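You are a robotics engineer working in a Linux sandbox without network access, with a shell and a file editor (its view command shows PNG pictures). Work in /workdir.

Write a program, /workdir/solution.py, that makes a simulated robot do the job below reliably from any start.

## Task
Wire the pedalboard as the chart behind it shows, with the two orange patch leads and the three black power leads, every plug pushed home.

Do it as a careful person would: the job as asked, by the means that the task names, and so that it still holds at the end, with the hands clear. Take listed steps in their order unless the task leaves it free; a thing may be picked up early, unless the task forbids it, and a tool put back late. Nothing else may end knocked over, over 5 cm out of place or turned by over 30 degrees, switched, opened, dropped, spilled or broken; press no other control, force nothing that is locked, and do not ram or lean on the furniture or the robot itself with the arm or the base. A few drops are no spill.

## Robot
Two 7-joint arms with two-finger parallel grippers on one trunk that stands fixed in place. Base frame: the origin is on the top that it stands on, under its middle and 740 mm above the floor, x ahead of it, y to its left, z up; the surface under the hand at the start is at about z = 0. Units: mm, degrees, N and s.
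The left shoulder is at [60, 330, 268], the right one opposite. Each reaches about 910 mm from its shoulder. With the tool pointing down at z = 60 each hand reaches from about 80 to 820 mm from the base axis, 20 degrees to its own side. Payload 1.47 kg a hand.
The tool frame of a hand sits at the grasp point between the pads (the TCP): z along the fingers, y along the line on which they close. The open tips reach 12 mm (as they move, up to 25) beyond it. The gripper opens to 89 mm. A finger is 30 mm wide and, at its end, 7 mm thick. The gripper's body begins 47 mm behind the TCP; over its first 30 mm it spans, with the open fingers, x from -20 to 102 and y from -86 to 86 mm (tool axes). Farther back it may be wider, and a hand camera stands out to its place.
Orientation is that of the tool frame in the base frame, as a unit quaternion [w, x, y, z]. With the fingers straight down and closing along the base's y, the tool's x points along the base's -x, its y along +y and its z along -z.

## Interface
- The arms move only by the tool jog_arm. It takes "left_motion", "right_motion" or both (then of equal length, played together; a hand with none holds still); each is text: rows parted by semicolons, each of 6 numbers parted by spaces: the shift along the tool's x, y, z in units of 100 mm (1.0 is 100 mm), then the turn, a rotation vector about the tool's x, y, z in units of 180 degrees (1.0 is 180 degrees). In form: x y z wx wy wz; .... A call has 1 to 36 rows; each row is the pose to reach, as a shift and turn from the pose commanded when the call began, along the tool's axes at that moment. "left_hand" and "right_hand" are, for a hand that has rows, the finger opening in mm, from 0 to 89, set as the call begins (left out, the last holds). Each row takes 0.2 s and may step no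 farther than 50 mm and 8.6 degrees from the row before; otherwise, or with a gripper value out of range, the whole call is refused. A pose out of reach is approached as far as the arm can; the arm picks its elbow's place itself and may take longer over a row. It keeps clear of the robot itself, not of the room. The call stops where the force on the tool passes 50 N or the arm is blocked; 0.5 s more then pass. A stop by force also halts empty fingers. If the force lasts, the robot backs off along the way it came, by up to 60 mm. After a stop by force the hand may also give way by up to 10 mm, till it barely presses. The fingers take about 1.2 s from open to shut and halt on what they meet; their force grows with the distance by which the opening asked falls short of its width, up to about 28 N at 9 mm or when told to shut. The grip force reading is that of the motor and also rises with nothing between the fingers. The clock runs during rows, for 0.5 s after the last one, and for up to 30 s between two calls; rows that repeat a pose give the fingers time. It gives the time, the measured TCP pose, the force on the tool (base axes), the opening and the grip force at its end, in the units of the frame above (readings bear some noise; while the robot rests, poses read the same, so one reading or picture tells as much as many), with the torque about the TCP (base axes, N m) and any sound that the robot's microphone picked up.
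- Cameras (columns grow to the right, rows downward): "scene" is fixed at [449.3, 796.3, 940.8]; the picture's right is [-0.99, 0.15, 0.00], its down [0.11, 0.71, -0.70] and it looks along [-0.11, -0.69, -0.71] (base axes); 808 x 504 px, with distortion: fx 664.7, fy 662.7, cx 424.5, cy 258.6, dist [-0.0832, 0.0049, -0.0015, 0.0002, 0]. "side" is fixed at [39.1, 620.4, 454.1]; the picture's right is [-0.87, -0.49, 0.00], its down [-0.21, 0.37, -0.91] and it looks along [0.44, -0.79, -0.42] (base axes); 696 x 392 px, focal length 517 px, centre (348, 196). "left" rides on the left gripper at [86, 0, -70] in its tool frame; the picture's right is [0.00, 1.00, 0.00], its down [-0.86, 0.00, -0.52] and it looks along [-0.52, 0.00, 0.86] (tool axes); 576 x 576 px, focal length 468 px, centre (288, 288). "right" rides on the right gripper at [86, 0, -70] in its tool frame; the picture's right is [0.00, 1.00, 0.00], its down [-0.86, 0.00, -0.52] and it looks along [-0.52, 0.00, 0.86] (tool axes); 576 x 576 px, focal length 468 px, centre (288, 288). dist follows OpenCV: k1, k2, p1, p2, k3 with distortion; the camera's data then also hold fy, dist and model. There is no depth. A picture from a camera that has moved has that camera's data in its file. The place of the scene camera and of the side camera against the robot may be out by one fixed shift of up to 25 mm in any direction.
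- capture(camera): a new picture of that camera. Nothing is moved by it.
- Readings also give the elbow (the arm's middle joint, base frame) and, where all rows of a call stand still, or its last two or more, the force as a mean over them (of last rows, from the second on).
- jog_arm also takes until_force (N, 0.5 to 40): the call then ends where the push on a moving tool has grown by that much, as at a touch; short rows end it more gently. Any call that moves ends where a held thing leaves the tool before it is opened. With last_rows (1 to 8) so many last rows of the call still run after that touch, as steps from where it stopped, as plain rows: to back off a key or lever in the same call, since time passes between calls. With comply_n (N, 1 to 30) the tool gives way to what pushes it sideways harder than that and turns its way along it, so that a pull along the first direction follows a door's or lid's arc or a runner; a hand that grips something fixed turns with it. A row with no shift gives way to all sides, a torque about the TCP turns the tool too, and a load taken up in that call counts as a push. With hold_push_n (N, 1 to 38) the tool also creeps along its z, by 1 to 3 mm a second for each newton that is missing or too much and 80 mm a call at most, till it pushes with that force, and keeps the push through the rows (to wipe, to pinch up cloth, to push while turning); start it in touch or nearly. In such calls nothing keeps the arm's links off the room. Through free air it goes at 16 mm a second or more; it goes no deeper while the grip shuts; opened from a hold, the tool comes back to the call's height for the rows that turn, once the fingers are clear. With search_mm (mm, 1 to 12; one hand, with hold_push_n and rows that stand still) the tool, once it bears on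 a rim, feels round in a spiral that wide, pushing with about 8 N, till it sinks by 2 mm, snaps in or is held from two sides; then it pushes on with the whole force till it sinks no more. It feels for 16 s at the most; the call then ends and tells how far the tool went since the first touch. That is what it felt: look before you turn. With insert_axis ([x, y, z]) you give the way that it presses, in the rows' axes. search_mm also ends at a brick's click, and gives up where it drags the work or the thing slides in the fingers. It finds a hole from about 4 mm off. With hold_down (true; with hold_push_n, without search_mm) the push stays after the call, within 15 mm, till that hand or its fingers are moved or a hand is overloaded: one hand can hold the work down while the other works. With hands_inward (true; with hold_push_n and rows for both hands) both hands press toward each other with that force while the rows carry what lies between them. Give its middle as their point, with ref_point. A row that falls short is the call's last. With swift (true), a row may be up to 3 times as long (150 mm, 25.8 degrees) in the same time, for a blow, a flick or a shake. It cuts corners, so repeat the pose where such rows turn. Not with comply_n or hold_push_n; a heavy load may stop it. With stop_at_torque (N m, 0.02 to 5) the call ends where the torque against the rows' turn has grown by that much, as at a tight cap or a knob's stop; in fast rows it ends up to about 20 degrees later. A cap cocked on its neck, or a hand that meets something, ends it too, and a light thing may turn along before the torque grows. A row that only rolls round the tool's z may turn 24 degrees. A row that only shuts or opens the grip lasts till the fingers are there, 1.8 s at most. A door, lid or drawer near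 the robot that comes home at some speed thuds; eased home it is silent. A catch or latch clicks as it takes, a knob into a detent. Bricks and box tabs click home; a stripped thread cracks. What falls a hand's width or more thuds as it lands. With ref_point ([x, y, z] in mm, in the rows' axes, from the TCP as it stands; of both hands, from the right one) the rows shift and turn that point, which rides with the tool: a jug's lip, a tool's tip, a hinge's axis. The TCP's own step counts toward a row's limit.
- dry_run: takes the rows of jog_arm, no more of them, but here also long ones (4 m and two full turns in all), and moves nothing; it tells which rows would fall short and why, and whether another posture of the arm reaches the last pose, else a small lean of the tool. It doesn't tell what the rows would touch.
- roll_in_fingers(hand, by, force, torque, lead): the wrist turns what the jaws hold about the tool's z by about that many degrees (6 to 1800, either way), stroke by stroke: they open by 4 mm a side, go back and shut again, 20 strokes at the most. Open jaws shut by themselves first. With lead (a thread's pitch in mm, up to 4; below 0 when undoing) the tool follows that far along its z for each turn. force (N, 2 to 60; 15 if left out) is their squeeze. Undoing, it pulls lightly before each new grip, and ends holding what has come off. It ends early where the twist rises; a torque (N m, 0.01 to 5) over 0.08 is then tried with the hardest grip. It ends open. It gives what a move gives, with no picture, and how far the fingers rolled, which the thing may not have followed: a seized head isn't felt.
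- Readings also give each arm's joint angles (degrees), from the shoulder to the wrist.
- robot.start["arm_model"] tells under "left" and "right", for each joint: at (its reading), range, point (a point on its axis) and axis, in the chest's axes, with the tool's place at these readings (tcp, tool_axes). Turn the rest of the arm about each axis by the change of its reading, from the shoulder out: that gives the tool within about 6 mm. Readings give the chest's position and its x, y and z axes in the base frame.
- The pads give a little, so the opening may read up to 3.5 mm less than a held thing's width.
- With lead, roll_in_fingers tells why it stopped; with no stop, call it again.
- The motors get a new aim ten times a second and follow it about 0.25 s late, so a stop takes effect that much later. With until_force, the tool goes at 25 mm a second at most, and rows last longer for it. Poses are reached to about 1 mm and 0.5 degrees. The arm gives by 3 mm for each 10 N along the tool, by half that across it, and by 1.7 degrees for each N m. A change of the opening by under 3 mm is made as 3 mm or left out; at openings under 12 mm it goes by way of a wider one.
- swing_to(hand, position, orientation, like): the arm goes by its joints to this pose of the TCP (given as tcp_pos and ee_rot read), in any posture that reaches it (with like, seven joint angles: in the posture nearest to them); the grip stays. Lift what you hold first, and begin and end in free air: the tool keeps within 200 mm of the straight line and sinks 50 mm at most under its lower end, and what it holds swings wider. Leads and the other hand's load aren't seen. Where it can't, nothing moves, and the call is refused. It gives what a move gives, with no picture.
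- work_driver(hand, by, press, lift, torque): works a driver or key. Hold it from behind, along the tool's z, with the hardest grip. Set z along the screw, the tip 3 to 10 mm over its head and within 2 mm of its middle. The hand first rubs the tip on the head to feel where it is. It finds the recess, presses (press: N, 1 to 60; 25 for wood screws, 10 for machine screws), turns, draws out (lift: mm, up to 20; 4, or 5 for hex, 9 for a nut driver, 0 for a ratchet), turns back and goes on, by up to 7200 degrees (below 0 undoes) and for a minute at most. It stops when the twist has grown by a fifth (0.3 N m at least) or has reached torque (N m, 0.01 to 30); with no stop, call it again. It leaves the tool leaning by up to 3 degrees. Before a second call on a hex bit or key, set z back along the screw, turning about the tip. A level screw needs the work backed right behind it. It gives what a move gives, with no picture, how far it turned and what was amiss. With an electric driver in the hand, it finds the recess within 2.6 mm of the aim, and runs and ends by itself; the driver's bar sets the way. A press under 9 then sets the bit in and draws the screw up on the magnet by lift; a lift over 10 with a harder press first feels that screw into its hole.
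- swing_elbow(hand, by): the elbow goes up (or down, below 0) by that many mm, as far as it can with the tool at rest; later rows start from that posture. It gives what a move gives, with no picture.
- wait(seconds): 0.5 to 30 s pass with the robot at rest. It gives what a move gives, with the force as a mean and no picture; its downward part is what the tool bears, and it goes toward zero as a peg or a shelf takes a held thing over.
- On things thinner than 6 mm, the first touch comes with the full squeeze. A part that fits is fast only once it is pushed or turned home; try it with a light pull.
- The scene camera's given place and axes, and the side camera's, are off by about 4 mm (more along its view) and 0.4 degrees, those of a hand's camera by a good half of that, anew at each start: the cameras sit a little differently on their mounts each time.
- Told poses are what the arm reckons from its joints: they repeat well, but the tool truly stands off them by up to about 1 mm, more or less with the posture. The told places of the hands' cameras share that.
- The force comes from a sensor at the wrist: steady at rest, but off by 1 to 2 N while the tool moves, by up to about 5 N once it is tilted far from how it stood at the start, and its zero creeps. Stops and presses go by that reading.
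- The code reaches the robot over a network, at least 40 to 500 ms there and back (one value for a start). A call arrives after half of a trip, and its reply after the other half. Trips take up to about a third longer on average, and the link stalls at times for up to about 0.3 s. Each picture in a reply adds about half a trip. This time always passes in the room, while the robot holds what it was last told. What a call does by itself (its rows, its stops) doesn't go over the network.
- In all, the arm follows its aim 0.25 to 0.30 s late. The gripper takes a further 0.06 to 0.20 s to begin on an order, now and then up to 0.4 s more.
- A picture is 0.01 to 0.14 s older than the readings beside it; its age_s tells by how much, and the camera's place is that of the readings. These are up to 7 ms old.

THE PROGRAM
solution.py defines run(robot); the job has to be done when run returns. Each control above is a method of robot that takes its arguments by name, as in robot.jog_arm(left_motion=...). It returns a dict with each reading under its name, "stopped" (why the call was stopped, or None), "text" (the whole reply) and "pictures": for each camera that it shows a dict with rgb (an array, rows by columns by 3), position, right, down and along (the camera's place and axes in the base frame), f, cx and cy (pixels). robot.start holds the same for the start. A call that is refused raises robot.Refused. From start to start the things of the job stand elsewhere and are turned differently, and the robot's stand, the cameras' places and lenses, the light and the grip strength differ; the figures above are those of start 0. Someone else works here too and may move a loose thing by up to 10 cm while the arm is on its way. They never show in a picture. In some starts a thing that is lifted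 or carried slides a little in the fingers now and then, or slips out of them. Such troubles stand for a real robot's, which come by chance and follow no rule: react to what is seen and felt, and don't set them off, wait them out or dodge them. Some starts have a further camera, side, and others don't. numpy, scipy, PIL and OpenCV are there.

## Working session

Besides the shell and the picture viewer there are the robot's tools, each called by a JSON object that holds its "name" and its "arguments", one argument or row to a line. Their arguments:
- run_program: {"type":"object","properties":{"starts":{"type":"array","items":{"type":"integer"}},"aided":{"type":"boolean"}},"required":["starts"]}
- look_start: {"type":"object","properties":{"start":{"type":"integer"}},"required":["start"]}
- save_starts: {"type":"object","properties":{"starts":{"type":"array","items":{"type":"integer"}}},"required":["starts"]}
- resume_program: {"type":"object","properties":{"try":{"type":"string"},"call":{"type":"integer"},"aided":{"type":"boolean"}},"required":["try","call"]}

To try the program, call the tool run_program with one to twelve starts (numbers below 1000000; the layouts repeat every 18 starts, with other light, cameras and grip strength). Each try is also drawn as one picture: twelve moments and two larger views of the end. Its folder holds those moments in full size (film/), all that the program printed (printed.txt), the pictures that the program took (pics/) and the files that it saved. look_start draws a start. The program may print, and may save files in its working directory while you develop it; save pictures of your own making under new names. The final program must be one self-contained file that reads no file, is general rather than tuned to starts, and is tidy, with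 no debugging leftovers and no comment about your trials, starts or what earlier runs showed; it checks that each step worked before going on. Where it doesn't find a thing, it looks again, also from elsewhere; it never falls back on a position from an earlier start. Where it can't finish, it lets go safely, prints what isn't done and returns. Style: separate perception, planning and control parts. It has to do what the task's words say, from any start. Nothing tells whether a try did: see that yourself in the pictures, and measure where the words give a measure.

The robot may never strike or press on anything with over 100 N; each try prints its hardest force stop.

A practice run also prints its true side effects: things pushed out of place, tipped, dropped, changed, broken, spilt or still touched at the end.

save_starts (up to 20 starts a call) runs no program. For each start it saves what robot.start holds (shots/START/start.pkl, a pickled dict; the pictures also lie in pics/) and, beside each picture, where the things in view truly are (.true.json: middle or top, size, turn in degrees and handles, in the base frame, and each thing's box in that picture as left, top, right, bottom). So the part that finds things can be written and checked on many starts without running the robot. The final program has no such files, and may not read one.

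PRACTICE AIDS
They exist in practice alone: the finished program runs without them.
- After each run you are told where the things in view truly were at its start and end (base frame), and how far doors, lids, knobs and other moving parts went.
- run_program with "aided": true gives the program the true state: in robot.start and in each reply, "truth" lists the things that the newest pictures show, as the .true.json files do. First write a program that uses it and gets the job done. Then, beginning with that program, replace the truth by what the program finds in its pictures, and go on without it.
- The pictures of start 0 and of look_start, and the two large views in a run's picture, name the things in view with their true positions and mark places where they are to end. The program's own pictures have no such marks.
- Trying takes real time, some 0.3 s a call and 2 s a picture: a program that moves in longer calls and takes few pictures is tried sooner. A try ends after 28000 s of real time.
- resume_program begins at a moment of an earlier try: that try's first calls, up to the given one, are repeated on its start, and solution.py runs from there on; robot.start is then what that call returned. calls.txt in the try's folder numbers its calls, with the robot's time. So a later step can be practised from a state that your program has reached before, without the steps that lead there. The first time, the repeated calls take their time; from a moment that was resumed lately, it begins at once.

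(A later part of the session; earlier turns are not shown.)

View /workdir/tmp/r.png

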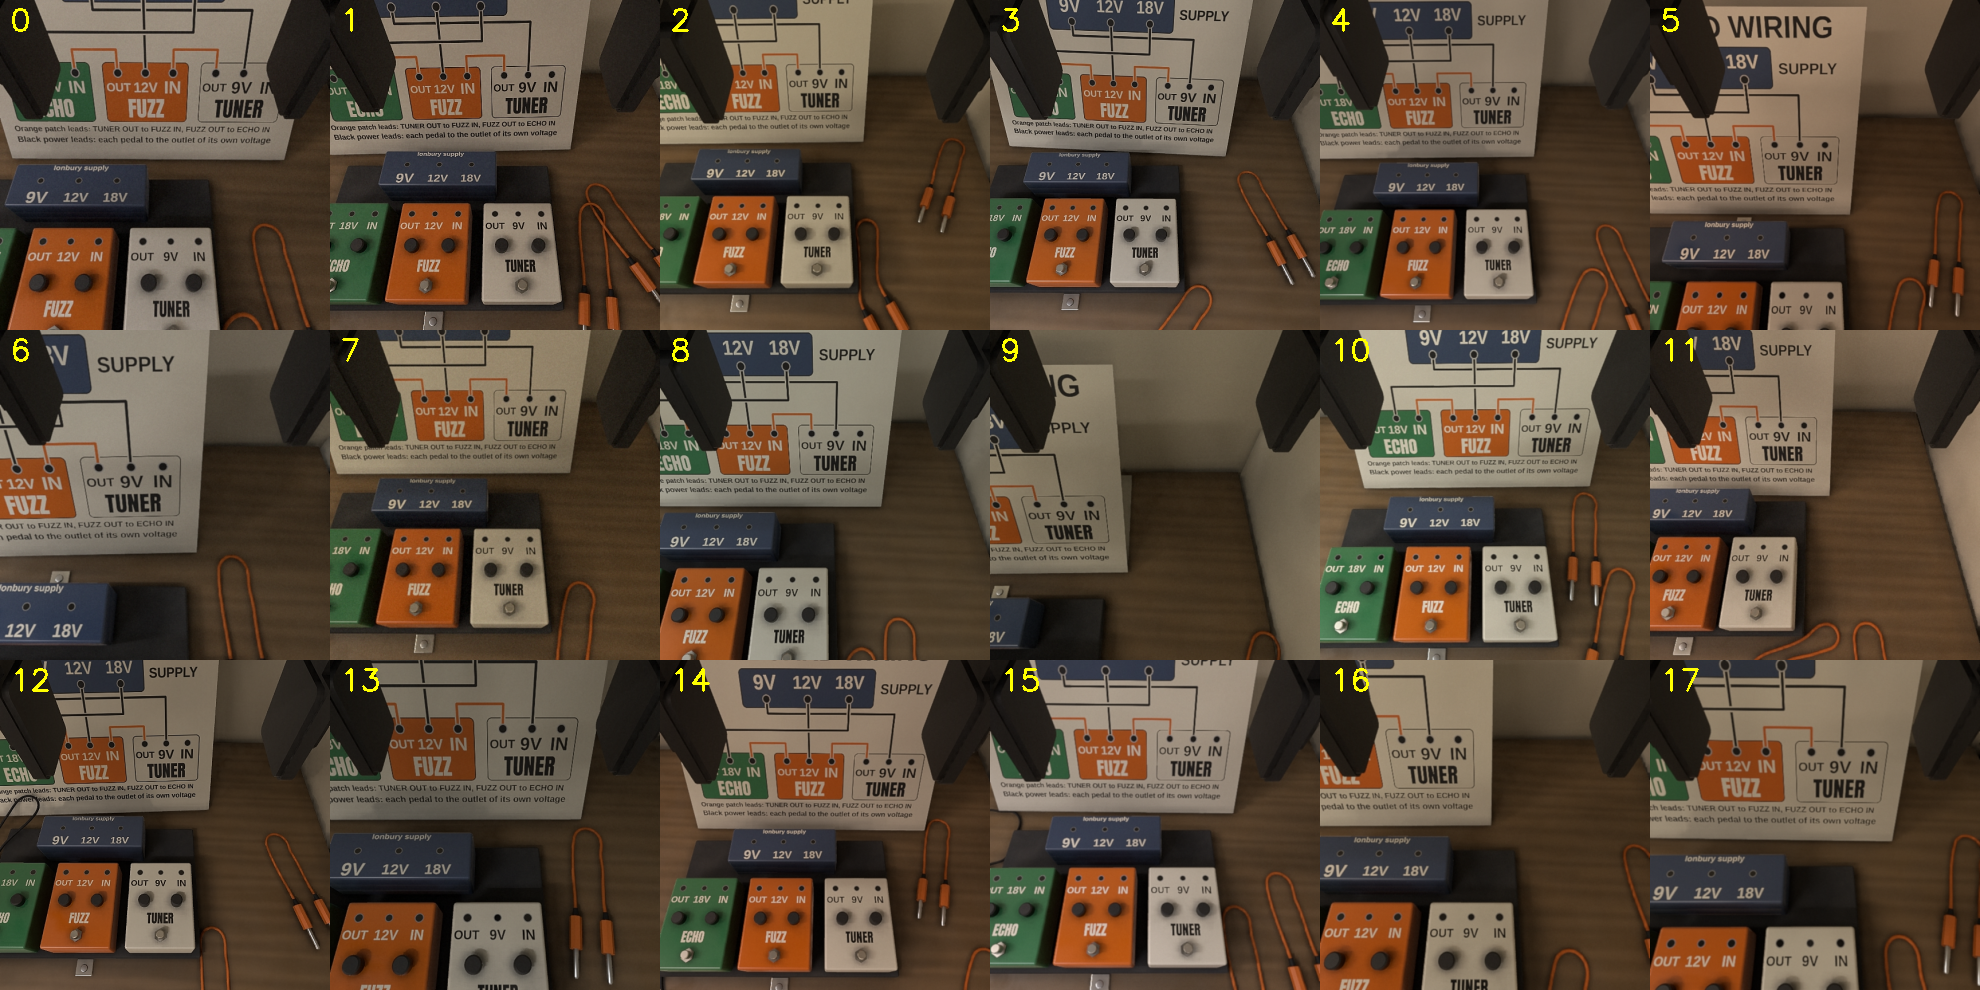

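```bash
cd /workdir; cat > devlib.py <<'EOF'
import numpy as np, cv2, pickle, json, math
from scipy.spatial.transform import Rotation as Rot, Slerp
np.set_printoptions(precision=2, suppress=True, linewidth=160)
def unit(v):
    v=np.asarray(v,float); return v/np.linalg.norm(v)
def q2R(q): return Rot.from_quat([q[1],q[2],q[3],q[0]]).as_matrix()
def R2q(R):
    x,y,z,w=Rot.from_matrix(R).as_quat(); return [float(w),float(x),float(y),float(z)]
def rot(axis,deg): return Rot.from_rotvec(unit(axis)*np.radians(deg)).as_matrix()
DOWN=np.diag([-1.,1,-1])
def frame(z,xhint):
    z=unit(z); x=unit(np.asarray(xhint,float)-z*np.dot(xhint,z)); return np.column_stack([x,np.cross(z,x),z])
CAM_P=np.array([86.,0,-70]); CAM_R=np.column_stack([[0,1,0],[-0.8565,0,-0.5162],[-0.5162,0,0.8565]])
def cam_pose(pos,along,down):
    a=unit(along); d=unit(np.asarray(down,float)-a*np.dot(down,a)); r=np.cross(d,a)
    R=np.column_stack([r,d,a])@np.linalg.inv(CAM_R)
    R=Rot.from_matrix(R).as_matrix()
    return np.asarray(pos,float)-R@CAM_P,R
class Dev:
    def __init__(s,robot):
        s.r=robot; s.last=robot.start; s.n=0
    def pose(s,h): return np.array(s.last[h+'_tcp_pos'],float), q2R(s.last[h+'_ee_rot'])
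    def upd(s,r):
        if 'left_tcp_pos' in r: s.last=r
        return r
    def rows(s,h,p,R,step=45,astep=8):
        p0,R0=s.pose(h)
        d=R0.T@(np.asarray(p,float)-p0); w=Rot.from_matrix(R0.T@R).as_rotvec()
        n=max(1,math.ceil(np.linalg.norm(d)/step),math.ceil(np.degrees(np.linalg.norm(w))/astep))
        return '; '.join(' '.join(f'{v:.5f}' for v in np.r_[d*k/n/100,w*k/n/np.pi]) for k in range(1,n+1))
    def move(s,h,p,R,step=45,astep=8,grip=None,**kw):
        a={h+'_motion':s.rows(h,p,R,step,astep)}
        if grip is not None: a[h+'_hand']=grip
        r=s.upd(s.r.jog_arm(**a,**kw))
        p1,R1=s.pose(h)
        print(h,'t',r['clock'],'to',np.asarray(p,float),'err',p1-p,'ang %.1f'%np.degrees(np.linalg.norm(Rot.from_matrix(R1.T@R).as_rotvec())),'F',r[h+'_ft_force'],'op',r[h+'_opening'],'stop',r['stopped'],'q',r[h+'_joint angles'],list(r['pictures']))
        return r
    def grip(s,h,w,n=1):
        r=s.upd(s.r.jog_arm(**{h+'_motion':'; '.join(['0 0 0 0 0 0']*n),h+'_hand':w}))
        print(h,'grip',w,'->',r[h+'_opening'],r[h+'_grip_force'],'F',r[h+'_ft_force'],r['stopped'],'t',r['clock']); return r
    def swing(s,h,p,R,like=None):
        kw={} if like is None else {'like':[float(v) for v in like]}
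        r=s.upd(s.r.swing_to(hand=h,position=[float(v) for v in p],orientation=R2q(R),**kw))
        print(h,'swing t',r['clock'],np.asarray(p,float),'err',s.pose(h)[0]-p,r['stopped'],r[h+'_joint angles']); return r
    def snap(s,c,name):
        r=s.upd(s.r.capture(camera=c))
        d={k:v for k,v in r.items() if k!='pictures'}; d['pic']=r['pictures'][c]; d['state']={k:v for k,v in s.last.items() if k!='pictures'}
        pickle.dump(d,open(name+'.pkl','wb')); cv2.imwrite(name+'.png',r['pictures'][c]['rgb'][:,:,::-1])
        return r
EOF
cat > solution.py <<'EOF'
import sys; sys.path.insert(0,'/workdir')
from devlib import *
def run(robot):
    d=Dev(robot)
    print(robot.start.get('truth'))
    r=d.move('left',[300,250,320],DOWN); print(r['text'])
    for i,(y,z) in enumerate([(-170,380),(-130,220),(-230,220)]):
        p,R=cam_pose([380,y,z],[0,0,-1],[1,0,0])
        d.move('right',p,R); r=d.snap('right',f'board{i}')
    print(r['text'], r.keys())
    p,R=cam_pose([250,-330,350],[0,0,-1],[1,0,0]); d.move('right',p+[0,0,50],R); d.move('right',p,R); d.snap('right','orange')
    p,R=cam_pose([230,-330,170],[0,0,-1],[1,0,0]); d.move('right',p,R); d.snap('right','orange2')
    p,R=cam_pose([300,130,380],[0,0,-1],[1,0,0]); d.move('left',p,R); d.snap('left','black')
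    p,R=cam_pose([390,210,150],[0,0,-1],[1,0,0]); d.move('left',p,R); d.snap('left','black2')
    # look at the right gripper with the left camera
    d.move('right',[300,-200,250],DOWN); d.move('right',[330,-80,250],DOWN,grip=12); d.grip('right',12)
    d.move('left',[300,250,300],DOWN)
    p,R=cam_pose([320,170,330],[0,-1,-0.2],[0,0,1]); d.move('left',p,R); d.snap('left','grip_side')
    d.move('right',[330,-80,250],rot([0,0,1],90)@DOWN); d.snap('left','grip_front12')
    d.snap('right','own12')
    d.grip('right',28); d.snap('left','grip_front28')
    d.grip('right',0); d.snap('left','grip_front0')
    d.grip('right',89); d.snap('left','grip_front89')
EOF
```

```text
(no output)
```

{"name": "run_program", "arguments": {
  "starts": [0],
  "aided": true
}}

```text
start 0: the program ran to its end; ended at 53 s after 31 calls; force stops 0; side effects: none; picture: runs/002_start0/film.png
truly, at the start (base frame, mm): orange patch lead middle [279.0, -302.0, 12.0]; orange patch plug middle [184.0, -269.0, 7.0], turned -93.0 degrees; orange patch plug middle [182.0, -305.0, 7.0], turned -93.0 degrees; orange patch lead middle [379.0, -369.0, 3.0]; orange patch plug middle [279.0, -358.0, 7.0], turned -86.0 degrees; orange patch plug middle [281.0, -394.0, 7.0], turned -86.0 degrees; black power lead middle [287.0, 89.0, 3.0]; black power plug middle [186.0, 58.0, 6.0], turned -62.0 degrees; black power plug middle [201.0, 25.0, 6.0], turned -67.0 degrees; black power lead middle [362.0, 99.0, 4.0]; black power plug middle [287.0, 175.0, 6.0], turned -122.0 degrees; black power plug middle [252.0, 121.0, 6.0], turned -106.0 degrees; black power lead middle [472.0, 202.0, 3.0]; black power plug middle [369.0, 231.0, 6.0], turned -96.0 degrees; black power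 plug middle [366.0, 195.0, 6.0], turned -96.0 degrees; wiring chart middle [638.0, -206.0, 133.0], turned -90.0 degrees
truly, at the end (base frame, mm): orange patch lead middle [279.0, -302.0, 12.0]; orange patch plug middle [184.0, -269.0, 7.0], turned -93.0 degrees; orange patch plug middle [182.0, -305.0, 7.0], turned -93.0 degrees; orange patch lead middle [379.0, -369.0, 3.0]; orange patch plug middle [279.0, -358.0, 7.0], turned -86.0 degrees; orange patch plug middle [281.0, -394.0, 7.0], turned -86.0 degrees; black power lead middle [287.0, 89.0, 3.0]; black power plug middle [186.0, 58.0, 6.0], turned -62.0 degrees; black power plug middle [201.0, 25.0, 6.0], turned -67.0 degrees; black power lead middle [362.0, 99.0, 4.0]; black power plug middle [287.0, 175.0, 6.0], turned -122.0 degrees; black power plug middle [252.0, 121.0, 6.0], turned -106.0 degrees; black power lead middle [472.0, 202.0, 3.0]; black power plug middle [369.0, 231.0, 6.0], turned -96.0 degrees; black power plug middle [366.0, 195.0, 6.0], turned -96.0 degrees; wiring chart middle [638.0, -206.0, 133.0], turned -90.0 degrees
truly, parts that move: white shipping box lid flap turns from 90 (shut) to 0 (open) degrees: 0 at the start, 0 to 0 on the way, 0 at the end
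 [53.1, 10.3, -38.6, 98.4, 13.5, 103.8, -167.1] []
right t 7.0 to [ 417.52 -130.    115.65] err [-1.92 -0.1  -0.95] ang 0.3 F [-0.3, -0.3, 0.3] op 88.8 stop None q [53.7, 23.1, -34.5, 110.5, 22.3, 82.2, -171.5] []
right t 9.4 to [ 417.52 -230.    115.65] err [0.48 0.3  1.65] ang 0.3 F [0.1, -0.1, 0.4] op 88.8 stop None q [33.6, 15.3, -23.1, 117.7, 11.2, 79.1, -175.6] []
taken dict_keys(['stopped', 'text', 'taken', 'truth', 'pictures'])
right t 13.2 to [ 287.52 -330.    295.65] err [ 1.28  2.   -0.05] ang 0.4 F [0.1, -0.1, 0.2] op 88.8 stop None q [29.3, -24.0, -24.0, 126.5, -4.8, 106.7, -170.1] []
right t 14.7 to [ 287.52 -330.    245.65] err [ 0.08 -0.5  -0.15] ang 0.4 F [0.3, 0.0, 0.1] op 88.8 stop None q [28.9, -23.1, -25.3, 133.9, -5.7, 98.4, -170.9] []
right t 17.5 to [ 267.52 -330.     65.65] err [-0.52  0.8  -0.05] ang 0.2 F [-0.2, 0.0, 0.0] op 88.8 stop None q [40.7, -7.9, -41.3, 153.8, -5.0, 63.5, -175.3] []
left t 20.0 to [337.52 130.   275.65] err [ 0.88  0.   -0.25] ang 0.3 F [0.0, -0.1, 0.0] op 88.8 stop None q [57.0, -3.6, -30.3, 112.6, 12.1, 98.4, -153.7] []
left t 23.7 to [427.52 210.    45.65] err [-0.92 -1.7   1.05] ang 0.5 F [-0.2, -0.1, 0.2] op 88.8 stop None q [27.4, 24.7, -14.2, 116.8, 13.7, 70.2, -175.4] []
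right t 27.2 to [ 300. -200.  250.] err [-14.4 -64.3 -90.4] ang 15.1 F [0.3, -0.2, 0.1] op 88.8 stop stopped in row 5 (right hand): the arm was blocked (forearm on something outside); the commanded pose is now the measured one q [37.1, -32.8, -22.8, 154.7, -7.8, 70.7, -157.4] []
right t 30.0 to [330. -80. 250.] err [-0.2 -1.1  0.1] ang 0.0 F [-0.1, 0.0, -0.1] op 12.0 stop None q [48.2, -20.8, -4.9, 133.9, -1.9, 66.9, -135.6] []
right grip 12 -> 12.0 0.1 F [0.1, 0.0, -0.2] None t 32.0
left t 34.5 to [300. 250. 300.] err [-0.1  0.   0.2] ang 0.4 F [0.0, -0.1, -0.1] op 88.8 stop None q [28.5, -45.8, -6.8, 142.2, -5.0, 83.5, -155.5] []
left t 38.9 to [320.    60.32 346.33] err [-1.    0.68  0.17] ang 0.5 F [0.0, -0.2, 0.2] op 88.8 stop None q [134.3, -114.8, -42.1, 142.7, -70.0, 90.3, -175.4] []
right t 43.6 to [330. -80. 250.] err [-2.2 14.5  2. ] ang 18.8 F [0.3, -0.2, -0.1] op 12.0 stop stopped in row 11 (right hand): the arm was blocked (forearm on something outside); the commanded pose is now the measured one q [116.7, -41.8, -57.1, 130.0, -35.3, 78.2, -175.5] []
right grip 28 -> 28.1 0.1 F [0.2, 0.0, 0.0] None t 46.6
right grip 0 -> 0.0 22.4 F [0.3, -0.1, 0.0] None t 49.1
right grip 89 -> 88.8 0.0 F [0.1, 0.0, -0.1] None t 52.5
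```

```bash
cd /workdir/runs/002_start0; ls . film pics; head -40 printed.txt | cut -c1-400; cat calls.txt | cut -c1-200 | head -20
```

```text
.:
black.pkl
black.png
black2.pkl
black2.png
board0.pkl
board0.png
board1.pkl
board1.png
board2.pkl
board2.png
calls.txt
film
film.png
grip_front0.pkl
grip_front0.png
grip_front12.pkl
grip_front12.png
grip_front28.pkl
grip_front28.png
grip_front89.pkl
grip_front89.png
grip_side.pkl
grip_side.png
orange.pkl
orange.png
orange2.pkl
orange2.png
own12.pkl
own12.png
pics
printed.txt
solution.py

film:
00_0s.png
01_7s.png
02_7s.png
03_13s.png
04_20s.png
05_27s.png
06_27s.png
07_35s.png
08_44s.png
09_49s.png
10_49s.png
11_53s.png

pics:
000_left.json
000_left.png
000_right.json
000_right.png
000_scene.json
000_scene.png
000_side.json
000_side.png
003_right.json
003_right.png
006_right.json
006_right.png
008_right.json
008_right.png
012_right.json
012_right.png
014_right.json
014_right.png
017_left.json
017_left.png
019_left.json
019_left.png
027_left.json
027_left.png
030_left.json
030_left.png
031_right.json
031_right.png
033_left.json
033_left.png
036_left.json
036_left.png
038_left.json
038_left.png
[{'name': 'orange patch lead', 'centre': [279.0, -302.0, 12.0], 'corners': [[218.0, -307.0, 7.0], [322.0, -332.0, 16.0], [328.0, -304.0, 28.0], [220.0, -271.0, 7.0]], 'top_z': 28.0}, {'name': 'orange patch plug', 'centre': [184.0, -269.0, 7.0], 'size': [14.0, 14.0, 76.0], 'yaw': -93.0, 'tilt': 90, 'foot_top_z': [-3.0, 16.0]}, {'name': 'orange patch plug', 'centre': [182.0, -305.0, 7.0], 'size': [1
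left t 2.4 to [300. 250. 320.] err [1.5 0.1 0.7] ang 0.3 F [-0.2, -0.1, 0.2] op 88.8 stop None q [47.7, -48.0, -18.5, 137.9, -13.9, 88.7, -144.8] []
clock: 2.4
left_tcp_pos: [301.5, 250.1, 320.7]
left_ee_rot: [0.0, 0.002, 1.0, 0.002]
left_ft_force: [-0.2, -0.1, 0.2]
left_ft_torque: [0.01, -0.02, 0.0]
left_opening: 88.8
left_grip_force: 0.1
left_joint angles: [47.7, -48.0, -18.5, 137.9, -13.9, 88.7, -144.8]
left_elbow: [-52.1, 478.0, 500.9]
right_tcp_pos: [401.4, -231.1, 288.2]
right_ee_rot: [0.0, 0.001, 1.0, 0.001]
right_ft_force: [-0.1, -0.1, -0.2]
right_ft_torque: [0.01, -0.01, 0.01]
right_opening: 88.8
right_grip_force: 0.1
right_joint angles: [51.5, -28.1, -29.0, 130.0, -13.5, 75.4, -151.0]
right_elbow: [18.9, -421.8, 547.9]
left joints allow a turn about the tool's z of: [110.0, -360.0]
chest position: [-0.1, 0.1, 267.9]
chest axes: [[1.0, 0.0, 0.0], [0.0, 1.0, 0.0], [0.0, 0.0, 1.0]]
right t 4.2 to [ 417.52 -170.    275.65] err [ 0.68 -0.4   0.75] ang 0.3 F [0.2, -0.1, 0.0] op 88.8 stop None q [53.1, 10.3, -38.6, 98.4, 13.5, 103.8, -167.1] []
right t 7.0 to [ 417.52 -130.    115.65] err [-1.92 -0.1  -0.95] ang 0.3 F [-0.3, -0.3, 0.3] op 88.8 stop None q [53.7, 23.1, -34.5, 110.5, 22.3, 82.2, -171.5] []
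right t 9.4 to [ 417.52 -230.    115.65] err [0.48 0.3  1.65] ang 0.3 F [0.1, -0.1, 0.4] op 88.8 stop None q [33.6, 15.3, -23.1, 117.7, 11.2, 79.1, -175.6] []
taken dict_keys(['stopped', 'text', 'taken', 'truth', 'pictures'])
right t 13.2 to [ 287.52 -330.    295.65] err [ 1.28  2.   -0.05] ang 0.4 F [0.1, -0.1, 0.2] op 88.8 stop None q [29.3, -24.0, -24.0, 126.5, -4.8, 106.7, -170.1] []
right t 14.7 to [ 287.52 -330.    245.65] err [ 0.08 -0.5  -0.15] ang 0.4 F [0.3, 0.0, 0.1] op 88.8 stop None q [28.9, -23.1, -25.3, 133.9, -5.7, 98.4, -170.9] []
right t 17.5 to [ 267.52 -330.     65.65] err [-0.52  0.8  -0.05] ang 0.2 F [-0.2, 0.0, 0.0] op 88.8 stop None q [40.7, -7.9, -41.3, 153.8, -5.0, 63.5, -175.3] []
left t 20.0 to [337.52 130.   275.65] err [ 0.88  0.   -0.25] ang 0.3 F [0.0, -0.1, 0.0] op 88.8 stop None q [57.0, -3.6, -30.3, 112.6, 12.1, 98.4, -153.7] []
left t 23.7 to [427.52 210.    45.65] err [-0.92 -1.7   1.05] ang 0.5 F [-0.2, -0.1, 0.2] op 88.8 stop None q [27.4, 24.7, -14.2, 116.8, 13.7, 70.2, -175.4] []
right t 27.2 to [ 300. -200.  250.] err [-14.4 -64.3 -90.4] ang 15.1 F [0.3, -0.2, 0.1] op 88.8 stop stopped in row 5 (right hand): the arm was blocked (forearm on something outside); the commanded pose is now the measured one q [37.1, -32.8, -22.8, 154.7, -7.8, 70.7, -157.4] []
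right t 30.0 to [330. -80. 250.] err [-0.2 -1.1  0.1] ang 0.0 F [-0.1, 0.0, -0.1] op 12.0 stop None q [48.2, -20.8, -4.9, 133.9, -1.9, 66.9, -135.6] []
right grip 12 -> 12.0 0.1 F [0.1, 0.0, -0.2] None t 32.0
left t 34.5 to [300. 250. 300.] err [-0.1  0.   0.2] ang 0.4 F [0.0, -0.1, -0.1] op 88.8 stop None q [28.5, -45.8, -6.8, 142.2, -5.0, 83.5, -155.5] []
left t 38.9 to [320.    60.32 346.33] err [-1.    0.68  0.17] ang 0.5 F [0.0, -0.2, 0.2] op 88.8 stop None q [134.3, -114.8, -42.1, 142.7, -70.0, 90.3, -175.4] []
right t 43.6 to [330. -80. 250.] err [-2.2 14.5  2. ] ang 18.8 F [0.3, -0.2, -0.1] op 12.0 stop stopped in row 11 (right hand): the arm was blocked (forearm on something outside); the commanded pose is now the measured one q [116.7, -41.8, -57.1, 130.0, -35.3, 78.2, -175.5] []
right grip 28 -> 28.1 0.1 F [0.2, 0.0, 0.0] None t 46.6
right grip 0 -> 0.0 22.4 F [0.3, -0.1, 0.0] None t 49.1
right grip 89 -> 88.8 0.0 F [0.1, 0.0, -0.1] None t 52.5
1 2.4 s jog_arm
2 4.2 s jog_arm
3 4.7 s capture
4 7.0 s jog_arm
5 7.5 s capture
6 9.4 s jog_arm
7 9.9 s capture
8 13.2 s jog_arm
9 14.7 s jog_arm
10 15.2 s capture
11 17.5 s jog_arm
12 18.0 s capture
13 20.0 s jog_arm
14 20.5 s capture
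15 23.7 s jog_arm
16 24.2 s capture
17 27.2 s jog_arm
18 30.0 s jog_arm
19 32.0 s jog_arm
20 34.5 s jog_arm
```

View /workdir/runs/002_start0/film.png

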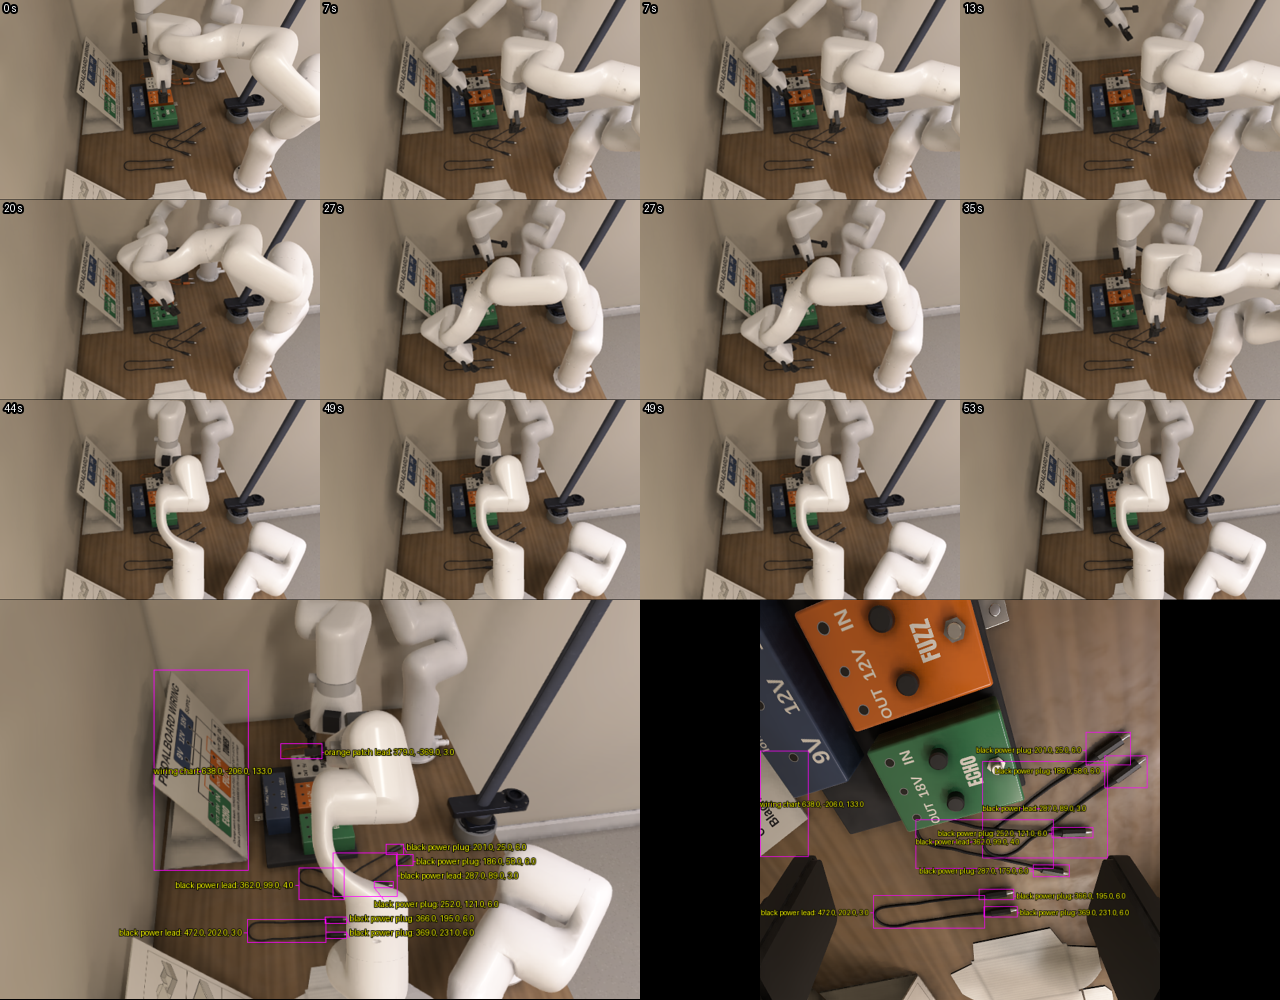

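```bash
cd /workdir; cat > mont.py <<'EOF'
import sys,cv2,numpy as np
out=sys.argv[1]; cols=int(sys.argv[2]); sz=int(sys.argv[3]); fs=sys.argv[4:]
ims=[]
for f in fs:
    im=cv2.imread(f); h,w=im.shape[:2]; s=sz/max(h,w); im=cv2.resize(im,None,fx=s,fy=s,interpolation=cv2.INTER_AREA if s<1 else cv2.INTER_CUBIC)
    cv2.putText(im,f.split('/')[-1][:-4],(4,14),0,0.5,(0,255,255),1); ims.append(im)
H=max(i.shape[0] for i in ims); W=max(i.shape[1] for i in ims)
ims=[cv2.copyMakeBorder(i,0,H-i.shape[0],0,W-i.shape[1],0) for i in ims]
while len(ims)%cols: ims.append(ims[0]*0)
cv2.imwrite(out,np.vstack([np.hstack(ims[i:i+cols]) for i in range(0,len(ims),cols)]))
EOF
cd runs/002_start0; python3 ../../mont.py ../../tmp/a.png 3 576 board0.png board1.png orange.png orange2.png black.png black2.png;  python3 ../../mont.py ../../tmp/b.png 3 576 grip_side.png grip_front12.png grip_front28.png grip_front0.png grip_front89.png own12.png
```

```text
(no output)
```

View /workdir/tmp/a.png

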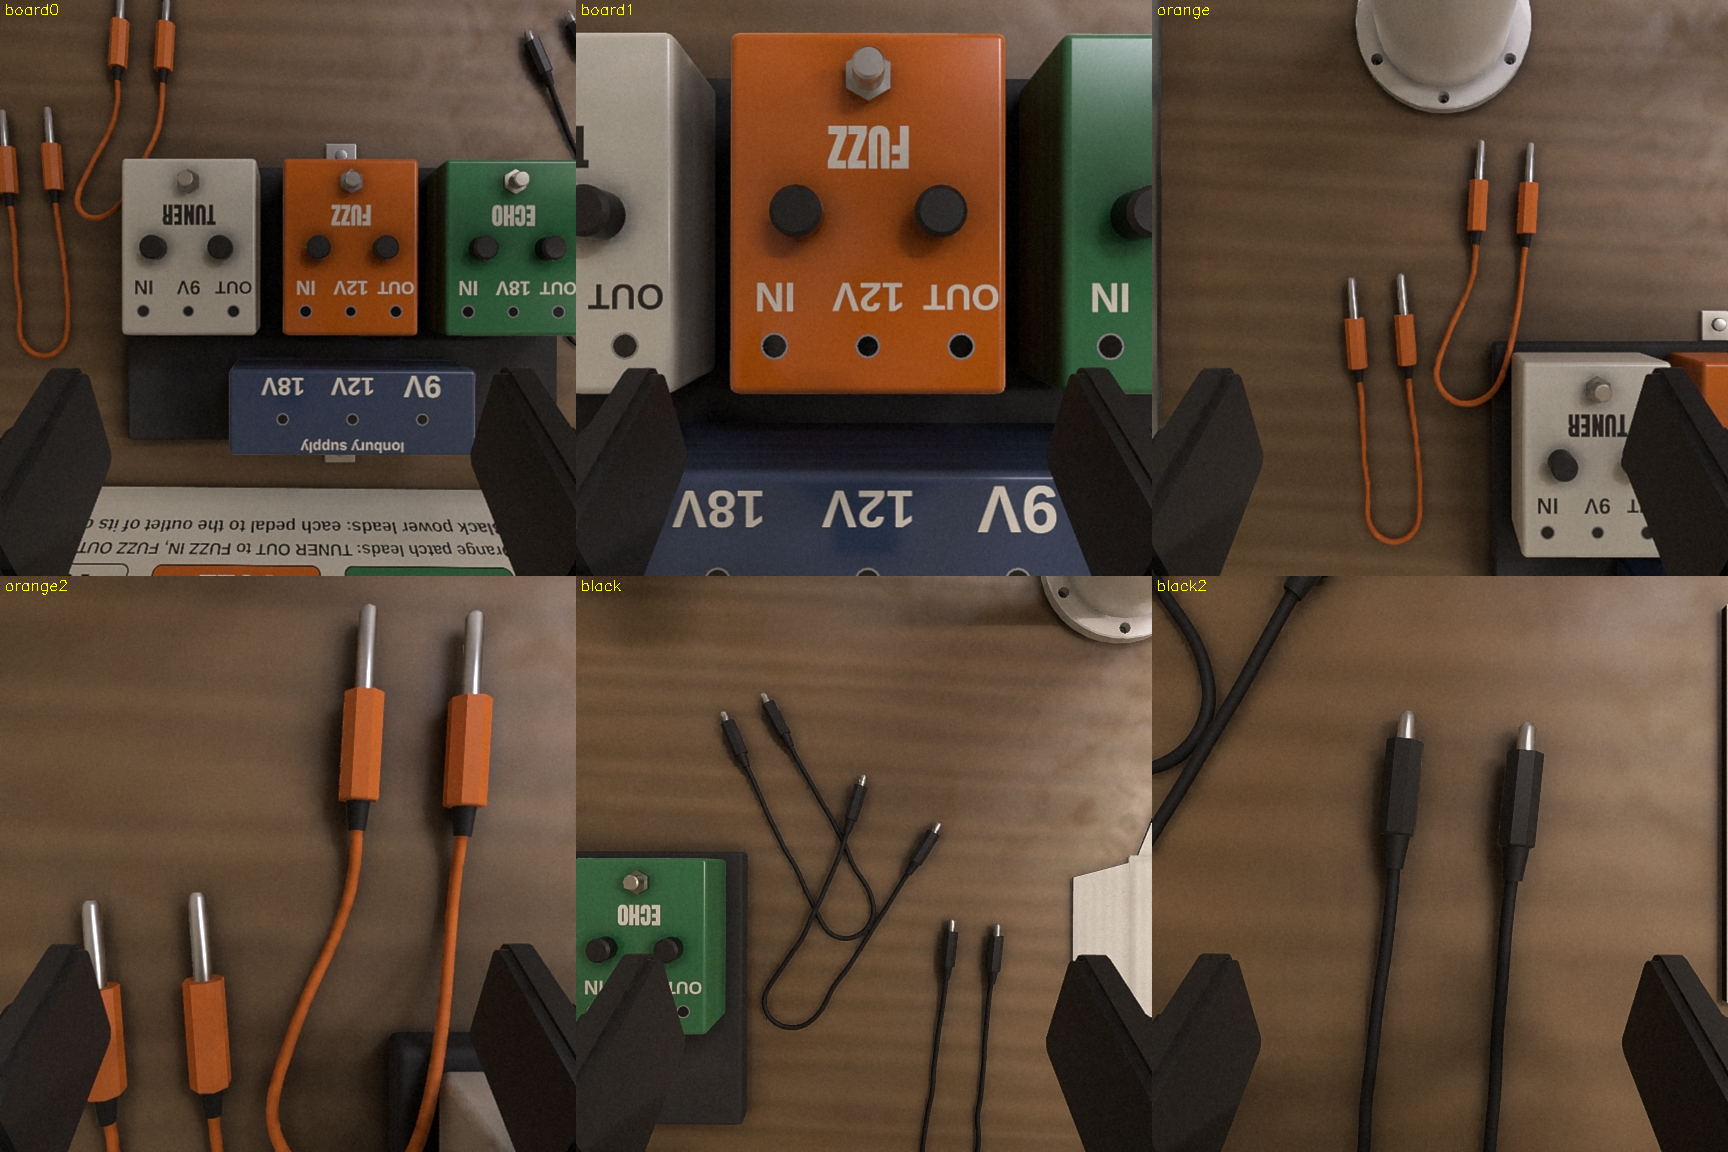

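View /workdir/tmp/b.png

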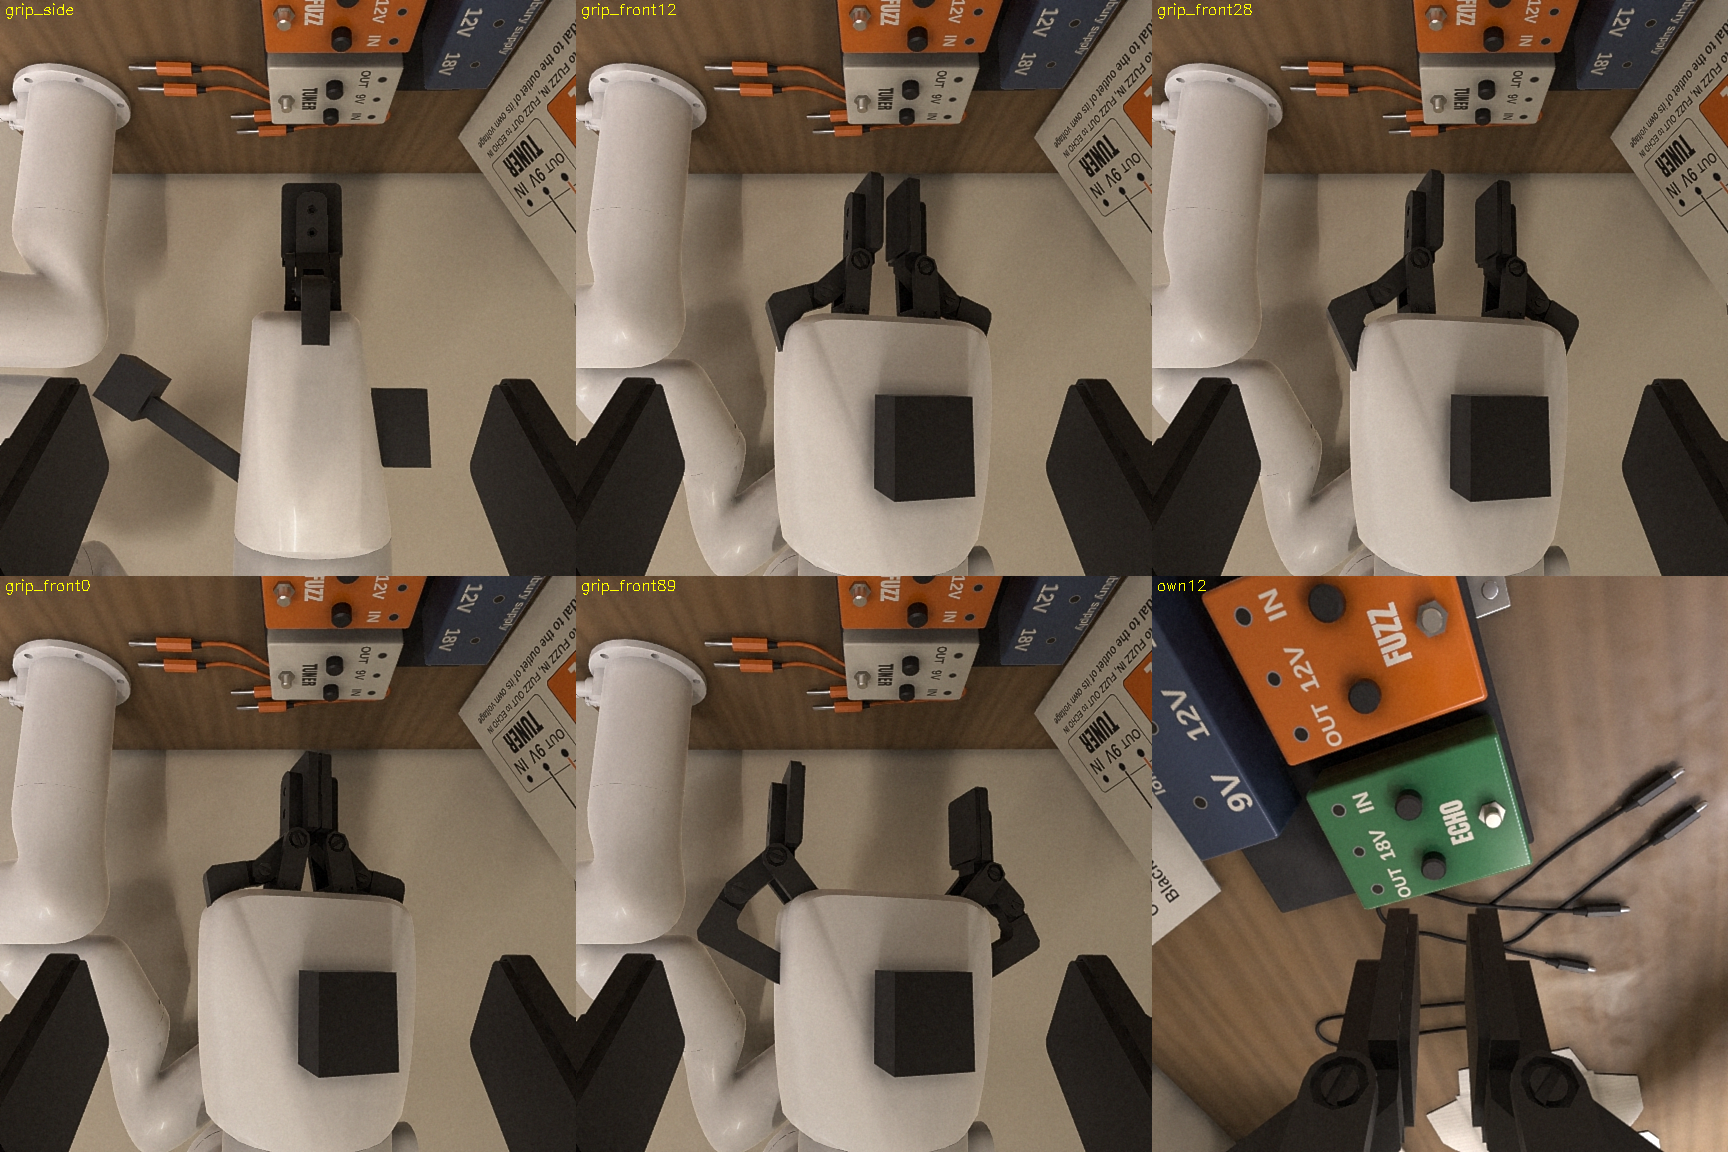

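```bash
cd /workdir; cat >> devlib.py <<'EOF'
def ray(pic,u,v):
    return unit(pic['along']+pic['right']*(u-pic['cx'])/pic['f']+pic['down']*(v-pic['cy'])/pic['f'])
def onz(pic,u,v,z):
    r=ray(pic,u,v); return pic['position']+r*(z-pic['position'][2])/r[2]
def tri(obs):
    A=np.zeros((3,3)); b=np.zeros(3)
    for pic,u,v in obs:
        r=ray(pic,u,v); M=np.eye(3)-np.outer(r,r); A+=M; b+=M@pic['position']
    return np.linalg.solve(A,b)
def proj(pic,P):
    d=np.asarray(P,float)-pic['position']; z=d@pic['along']
    return np.stack([pic['cx']+pic['f']*(d@pic['right'])/z,pic['cy']+pic['f']*(d@pic['down'])/z],-1)
def load(f): return pickle.load(open(f,'rb'))
EOF
cat > tmp/m.py <<'EOF'
import sys; sys.path.insert(0,'/workdir')
from devlib import *
P={n:load(f'runs/002_start0/{n}.pkl')['pic'] for n in ['board0','board1','board2','orange','orange2','black','black2','grip_side','grip_front12','grip_front28']}
for n in ['board0','board1','board2']:
    g=cv2.cvtColor(P[n]['rgb'],cv2.COLOR_RGB2GRAY)
    print(n,{k:v for k,v in P[n].items() if k!='rgb'})
print('fuzz in',tri([(P['board0'],305.5,311.5),(P['board1'],774.5-576,346)]))
print('fuzz 12',tri([(P['board0'],351,311.5),(P['board1'],868-576,346)]))
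print('tuner out',tri([(P['board0'],233.5,311.5),(P['board1'],624.5-576,346),(P['black2'],0,0)][:2]))
print('echo in',tri([(P['board0'],468,311.5),(P['board1'],1110.5-576,346),(P['black2'],0,0)][:2]))
print('tuner in', tri([(P['board0'],143,311),(P['orange'],1547.5-1152,533)]))
print('knob', tri([(P['board0'],317.5,247),(P['board1'],795-576,210)]))
print('sw', tri([(P['board0'],352,179),(P['board1'],868-576,63)]))
print('9V', tri([(P['board0'],422,419.5),(P['grip_side'],438,20)]))
for z in [70,74,78]:
  print(z,[onz(P['board0'],u,v,z) for u,v in [(143,311),(188,311),(233.5,311.5),(305.5,311.5),(513,312),(282.5,419),(352,419.5),(422,419.5)]])
print('wall',onz(P['orange'],7,200,0))
o=P['orange2']
print('orange',[onz(o,u,v-576,7) for u,v in [(369,604),(364,688),(359,800),(357,830)]])
o=P['black2']
print('black',[onz(o,u-1152,v-576,6) for u,v in [(1409,711),(1405,739),(1399,838),(1395,869)]])
g=P['grip_side']; st=load('runs/002_start0/grip_side.pkl')['state']; p=np.array(st['right_tcp_pos']); R=q2R(st['right_ee_rot'])
def tool(u,v,y):
    r=R.T@ray(g,u,v); c=R.T@(g['position']-p); return c+r*(y-c[1])/r[1]
for n,u,v,y in [('tip',282,184,12),('tip',341,184,12),('padend',282,258,12),('back',296,192,18),('back',327,192,18),('body',252,312,30),('body',358,312,30),('body',236,530,36),('body',390,530,36),('cam',94,395,14),('cam',122,354,14),('cam',171,379,14),('cam',136,420,14),('box',372,388,20),('box',428,388,20),('box',431,467,20)]: print(n,tool(u,v,y))
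EOF
python3 tmp/m.py
```

```text
board0 {'position': array([ 381.1, -170.1,  380.9]), 'right': array([-0.,  1., -0.]), 'down': array([1., 0., 0.]), 'along': array([ 0., -0., -1.]), 'f': 467.6, 'cx': 288.0, 'cy': 288.0, 'age_s': 0.048}
board1 {'position': array([ 380.2, -129.8,  220.6]), 'right': array([-0.,  1.,  0.]), 'down': array([ 1.,  0., -0.]), 'along': array([-0.,  0., -1.]), 'f': 467.6, 'cx': 288.0, 'cy': 288.0, 'age_s': 0.023}
board2 {'position': array([ 381.3, -229.5,  222.1]), 'right': array([0., 1., 0.]), 'down': array([ 1., -0.,  0.]), 'along': array([ 0.,  0., -1.]), 'f': 467.6, 'cx': 288.0, 'cy': 288.0, 'age_s': 0.045}
fuzz in [ 398.12 -158.57   69.98]
fuzz 12 [ 397.88 -128.55   72.07]
tuner out [ 398.15 -206.43   70.71]
echo in [397.53 -52.44  74.34]
tuner in [ 397.82 -266.74   70.45]
knob [ 355.42 -151.17   75.18]
sw [ 311.49 -128.87   78.57]
9V [436.27 -94.84 105.21]
70 [array([ 397.72, -266.76,   70.  ]), array([ 397.65, -236.82,   70.  ]), array([ 397.9 , -206.56,   70.  ]), array([ 397.79, -158.67,   70.  ]), array([397.78, -20.74,  70.  ]), array([ 469.38, -173.8 ,   70.  ]), array([ 469.6 , -127.55,   70.  ]), array([469.47, -80.98,  70.  ])]
74 [array([ 397.51, -265.52,   74.  ]), array([ 397.43, -235.96,   74.  ]), array([ 397.69, -206.09,   74.  ]), array([ 397.57, -158.82,   74.  ]), array([397.57, -22.66,  74.  ]), array([ 468.25, -173.75,   74.  ]), array([ 468.46, -128.1 ,   74.  ]), array([468.34, -82.12,  74.  ])]
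78 [array([ 397.29, -264.27,   78.  ]), array([ 397.22, -235.11,   78.  ]), array([ 397.47, -205.62,   78.  ]), array([ 397.36, -158.97,   78.  ]), array([397.35, -24.59,  78.  ]), array([ 467.11, -173.7 ,   78.  ]), array([ 467.32, -128.64,   78.  ]), array([467.2 , -83.27,  78.  ])]
wall [ 184.13 -543.18    0.  ]
orange [array([ 140.65, -300.47,    7.  ]), array([ 170.03, -302.24,    7.  ]), array([ 209.27, -304.02,    7.  ]), array([ 219.79, -304.73,    7.  ])]
black [array([342.62, 197.14,   6.  ]), array([351.24, 195.92,   6.  ]), array([381.73, 194.1 ,   6.  ]), array([391.29, 192.88,   6.  ])]
tip [14.69 12.   24.83]
tip [-17.29  12.    24.9 ]
padend [ 14.38  12.   -16.59]
back [ 7.15 18.   17.73]
back [-9.18 18.   17.77]
body [ 28.04  30.   -47.85]
body [-22.25  30.   -47.64]
body [  32.46   36.   -141.91]
body [ -32.71   36.   -141.45]
cam [106.61  14.   -87.21]
cam [ 94.24  14.   -67.08]
cam [ 68.96  14.   -79.26]
cam [ 85.03  14.   -99.  ]
box [-29.53  20.   -83.02]
box [-56.39  20.   -82.88]
box [ -55.9    20.   -118.83]
```

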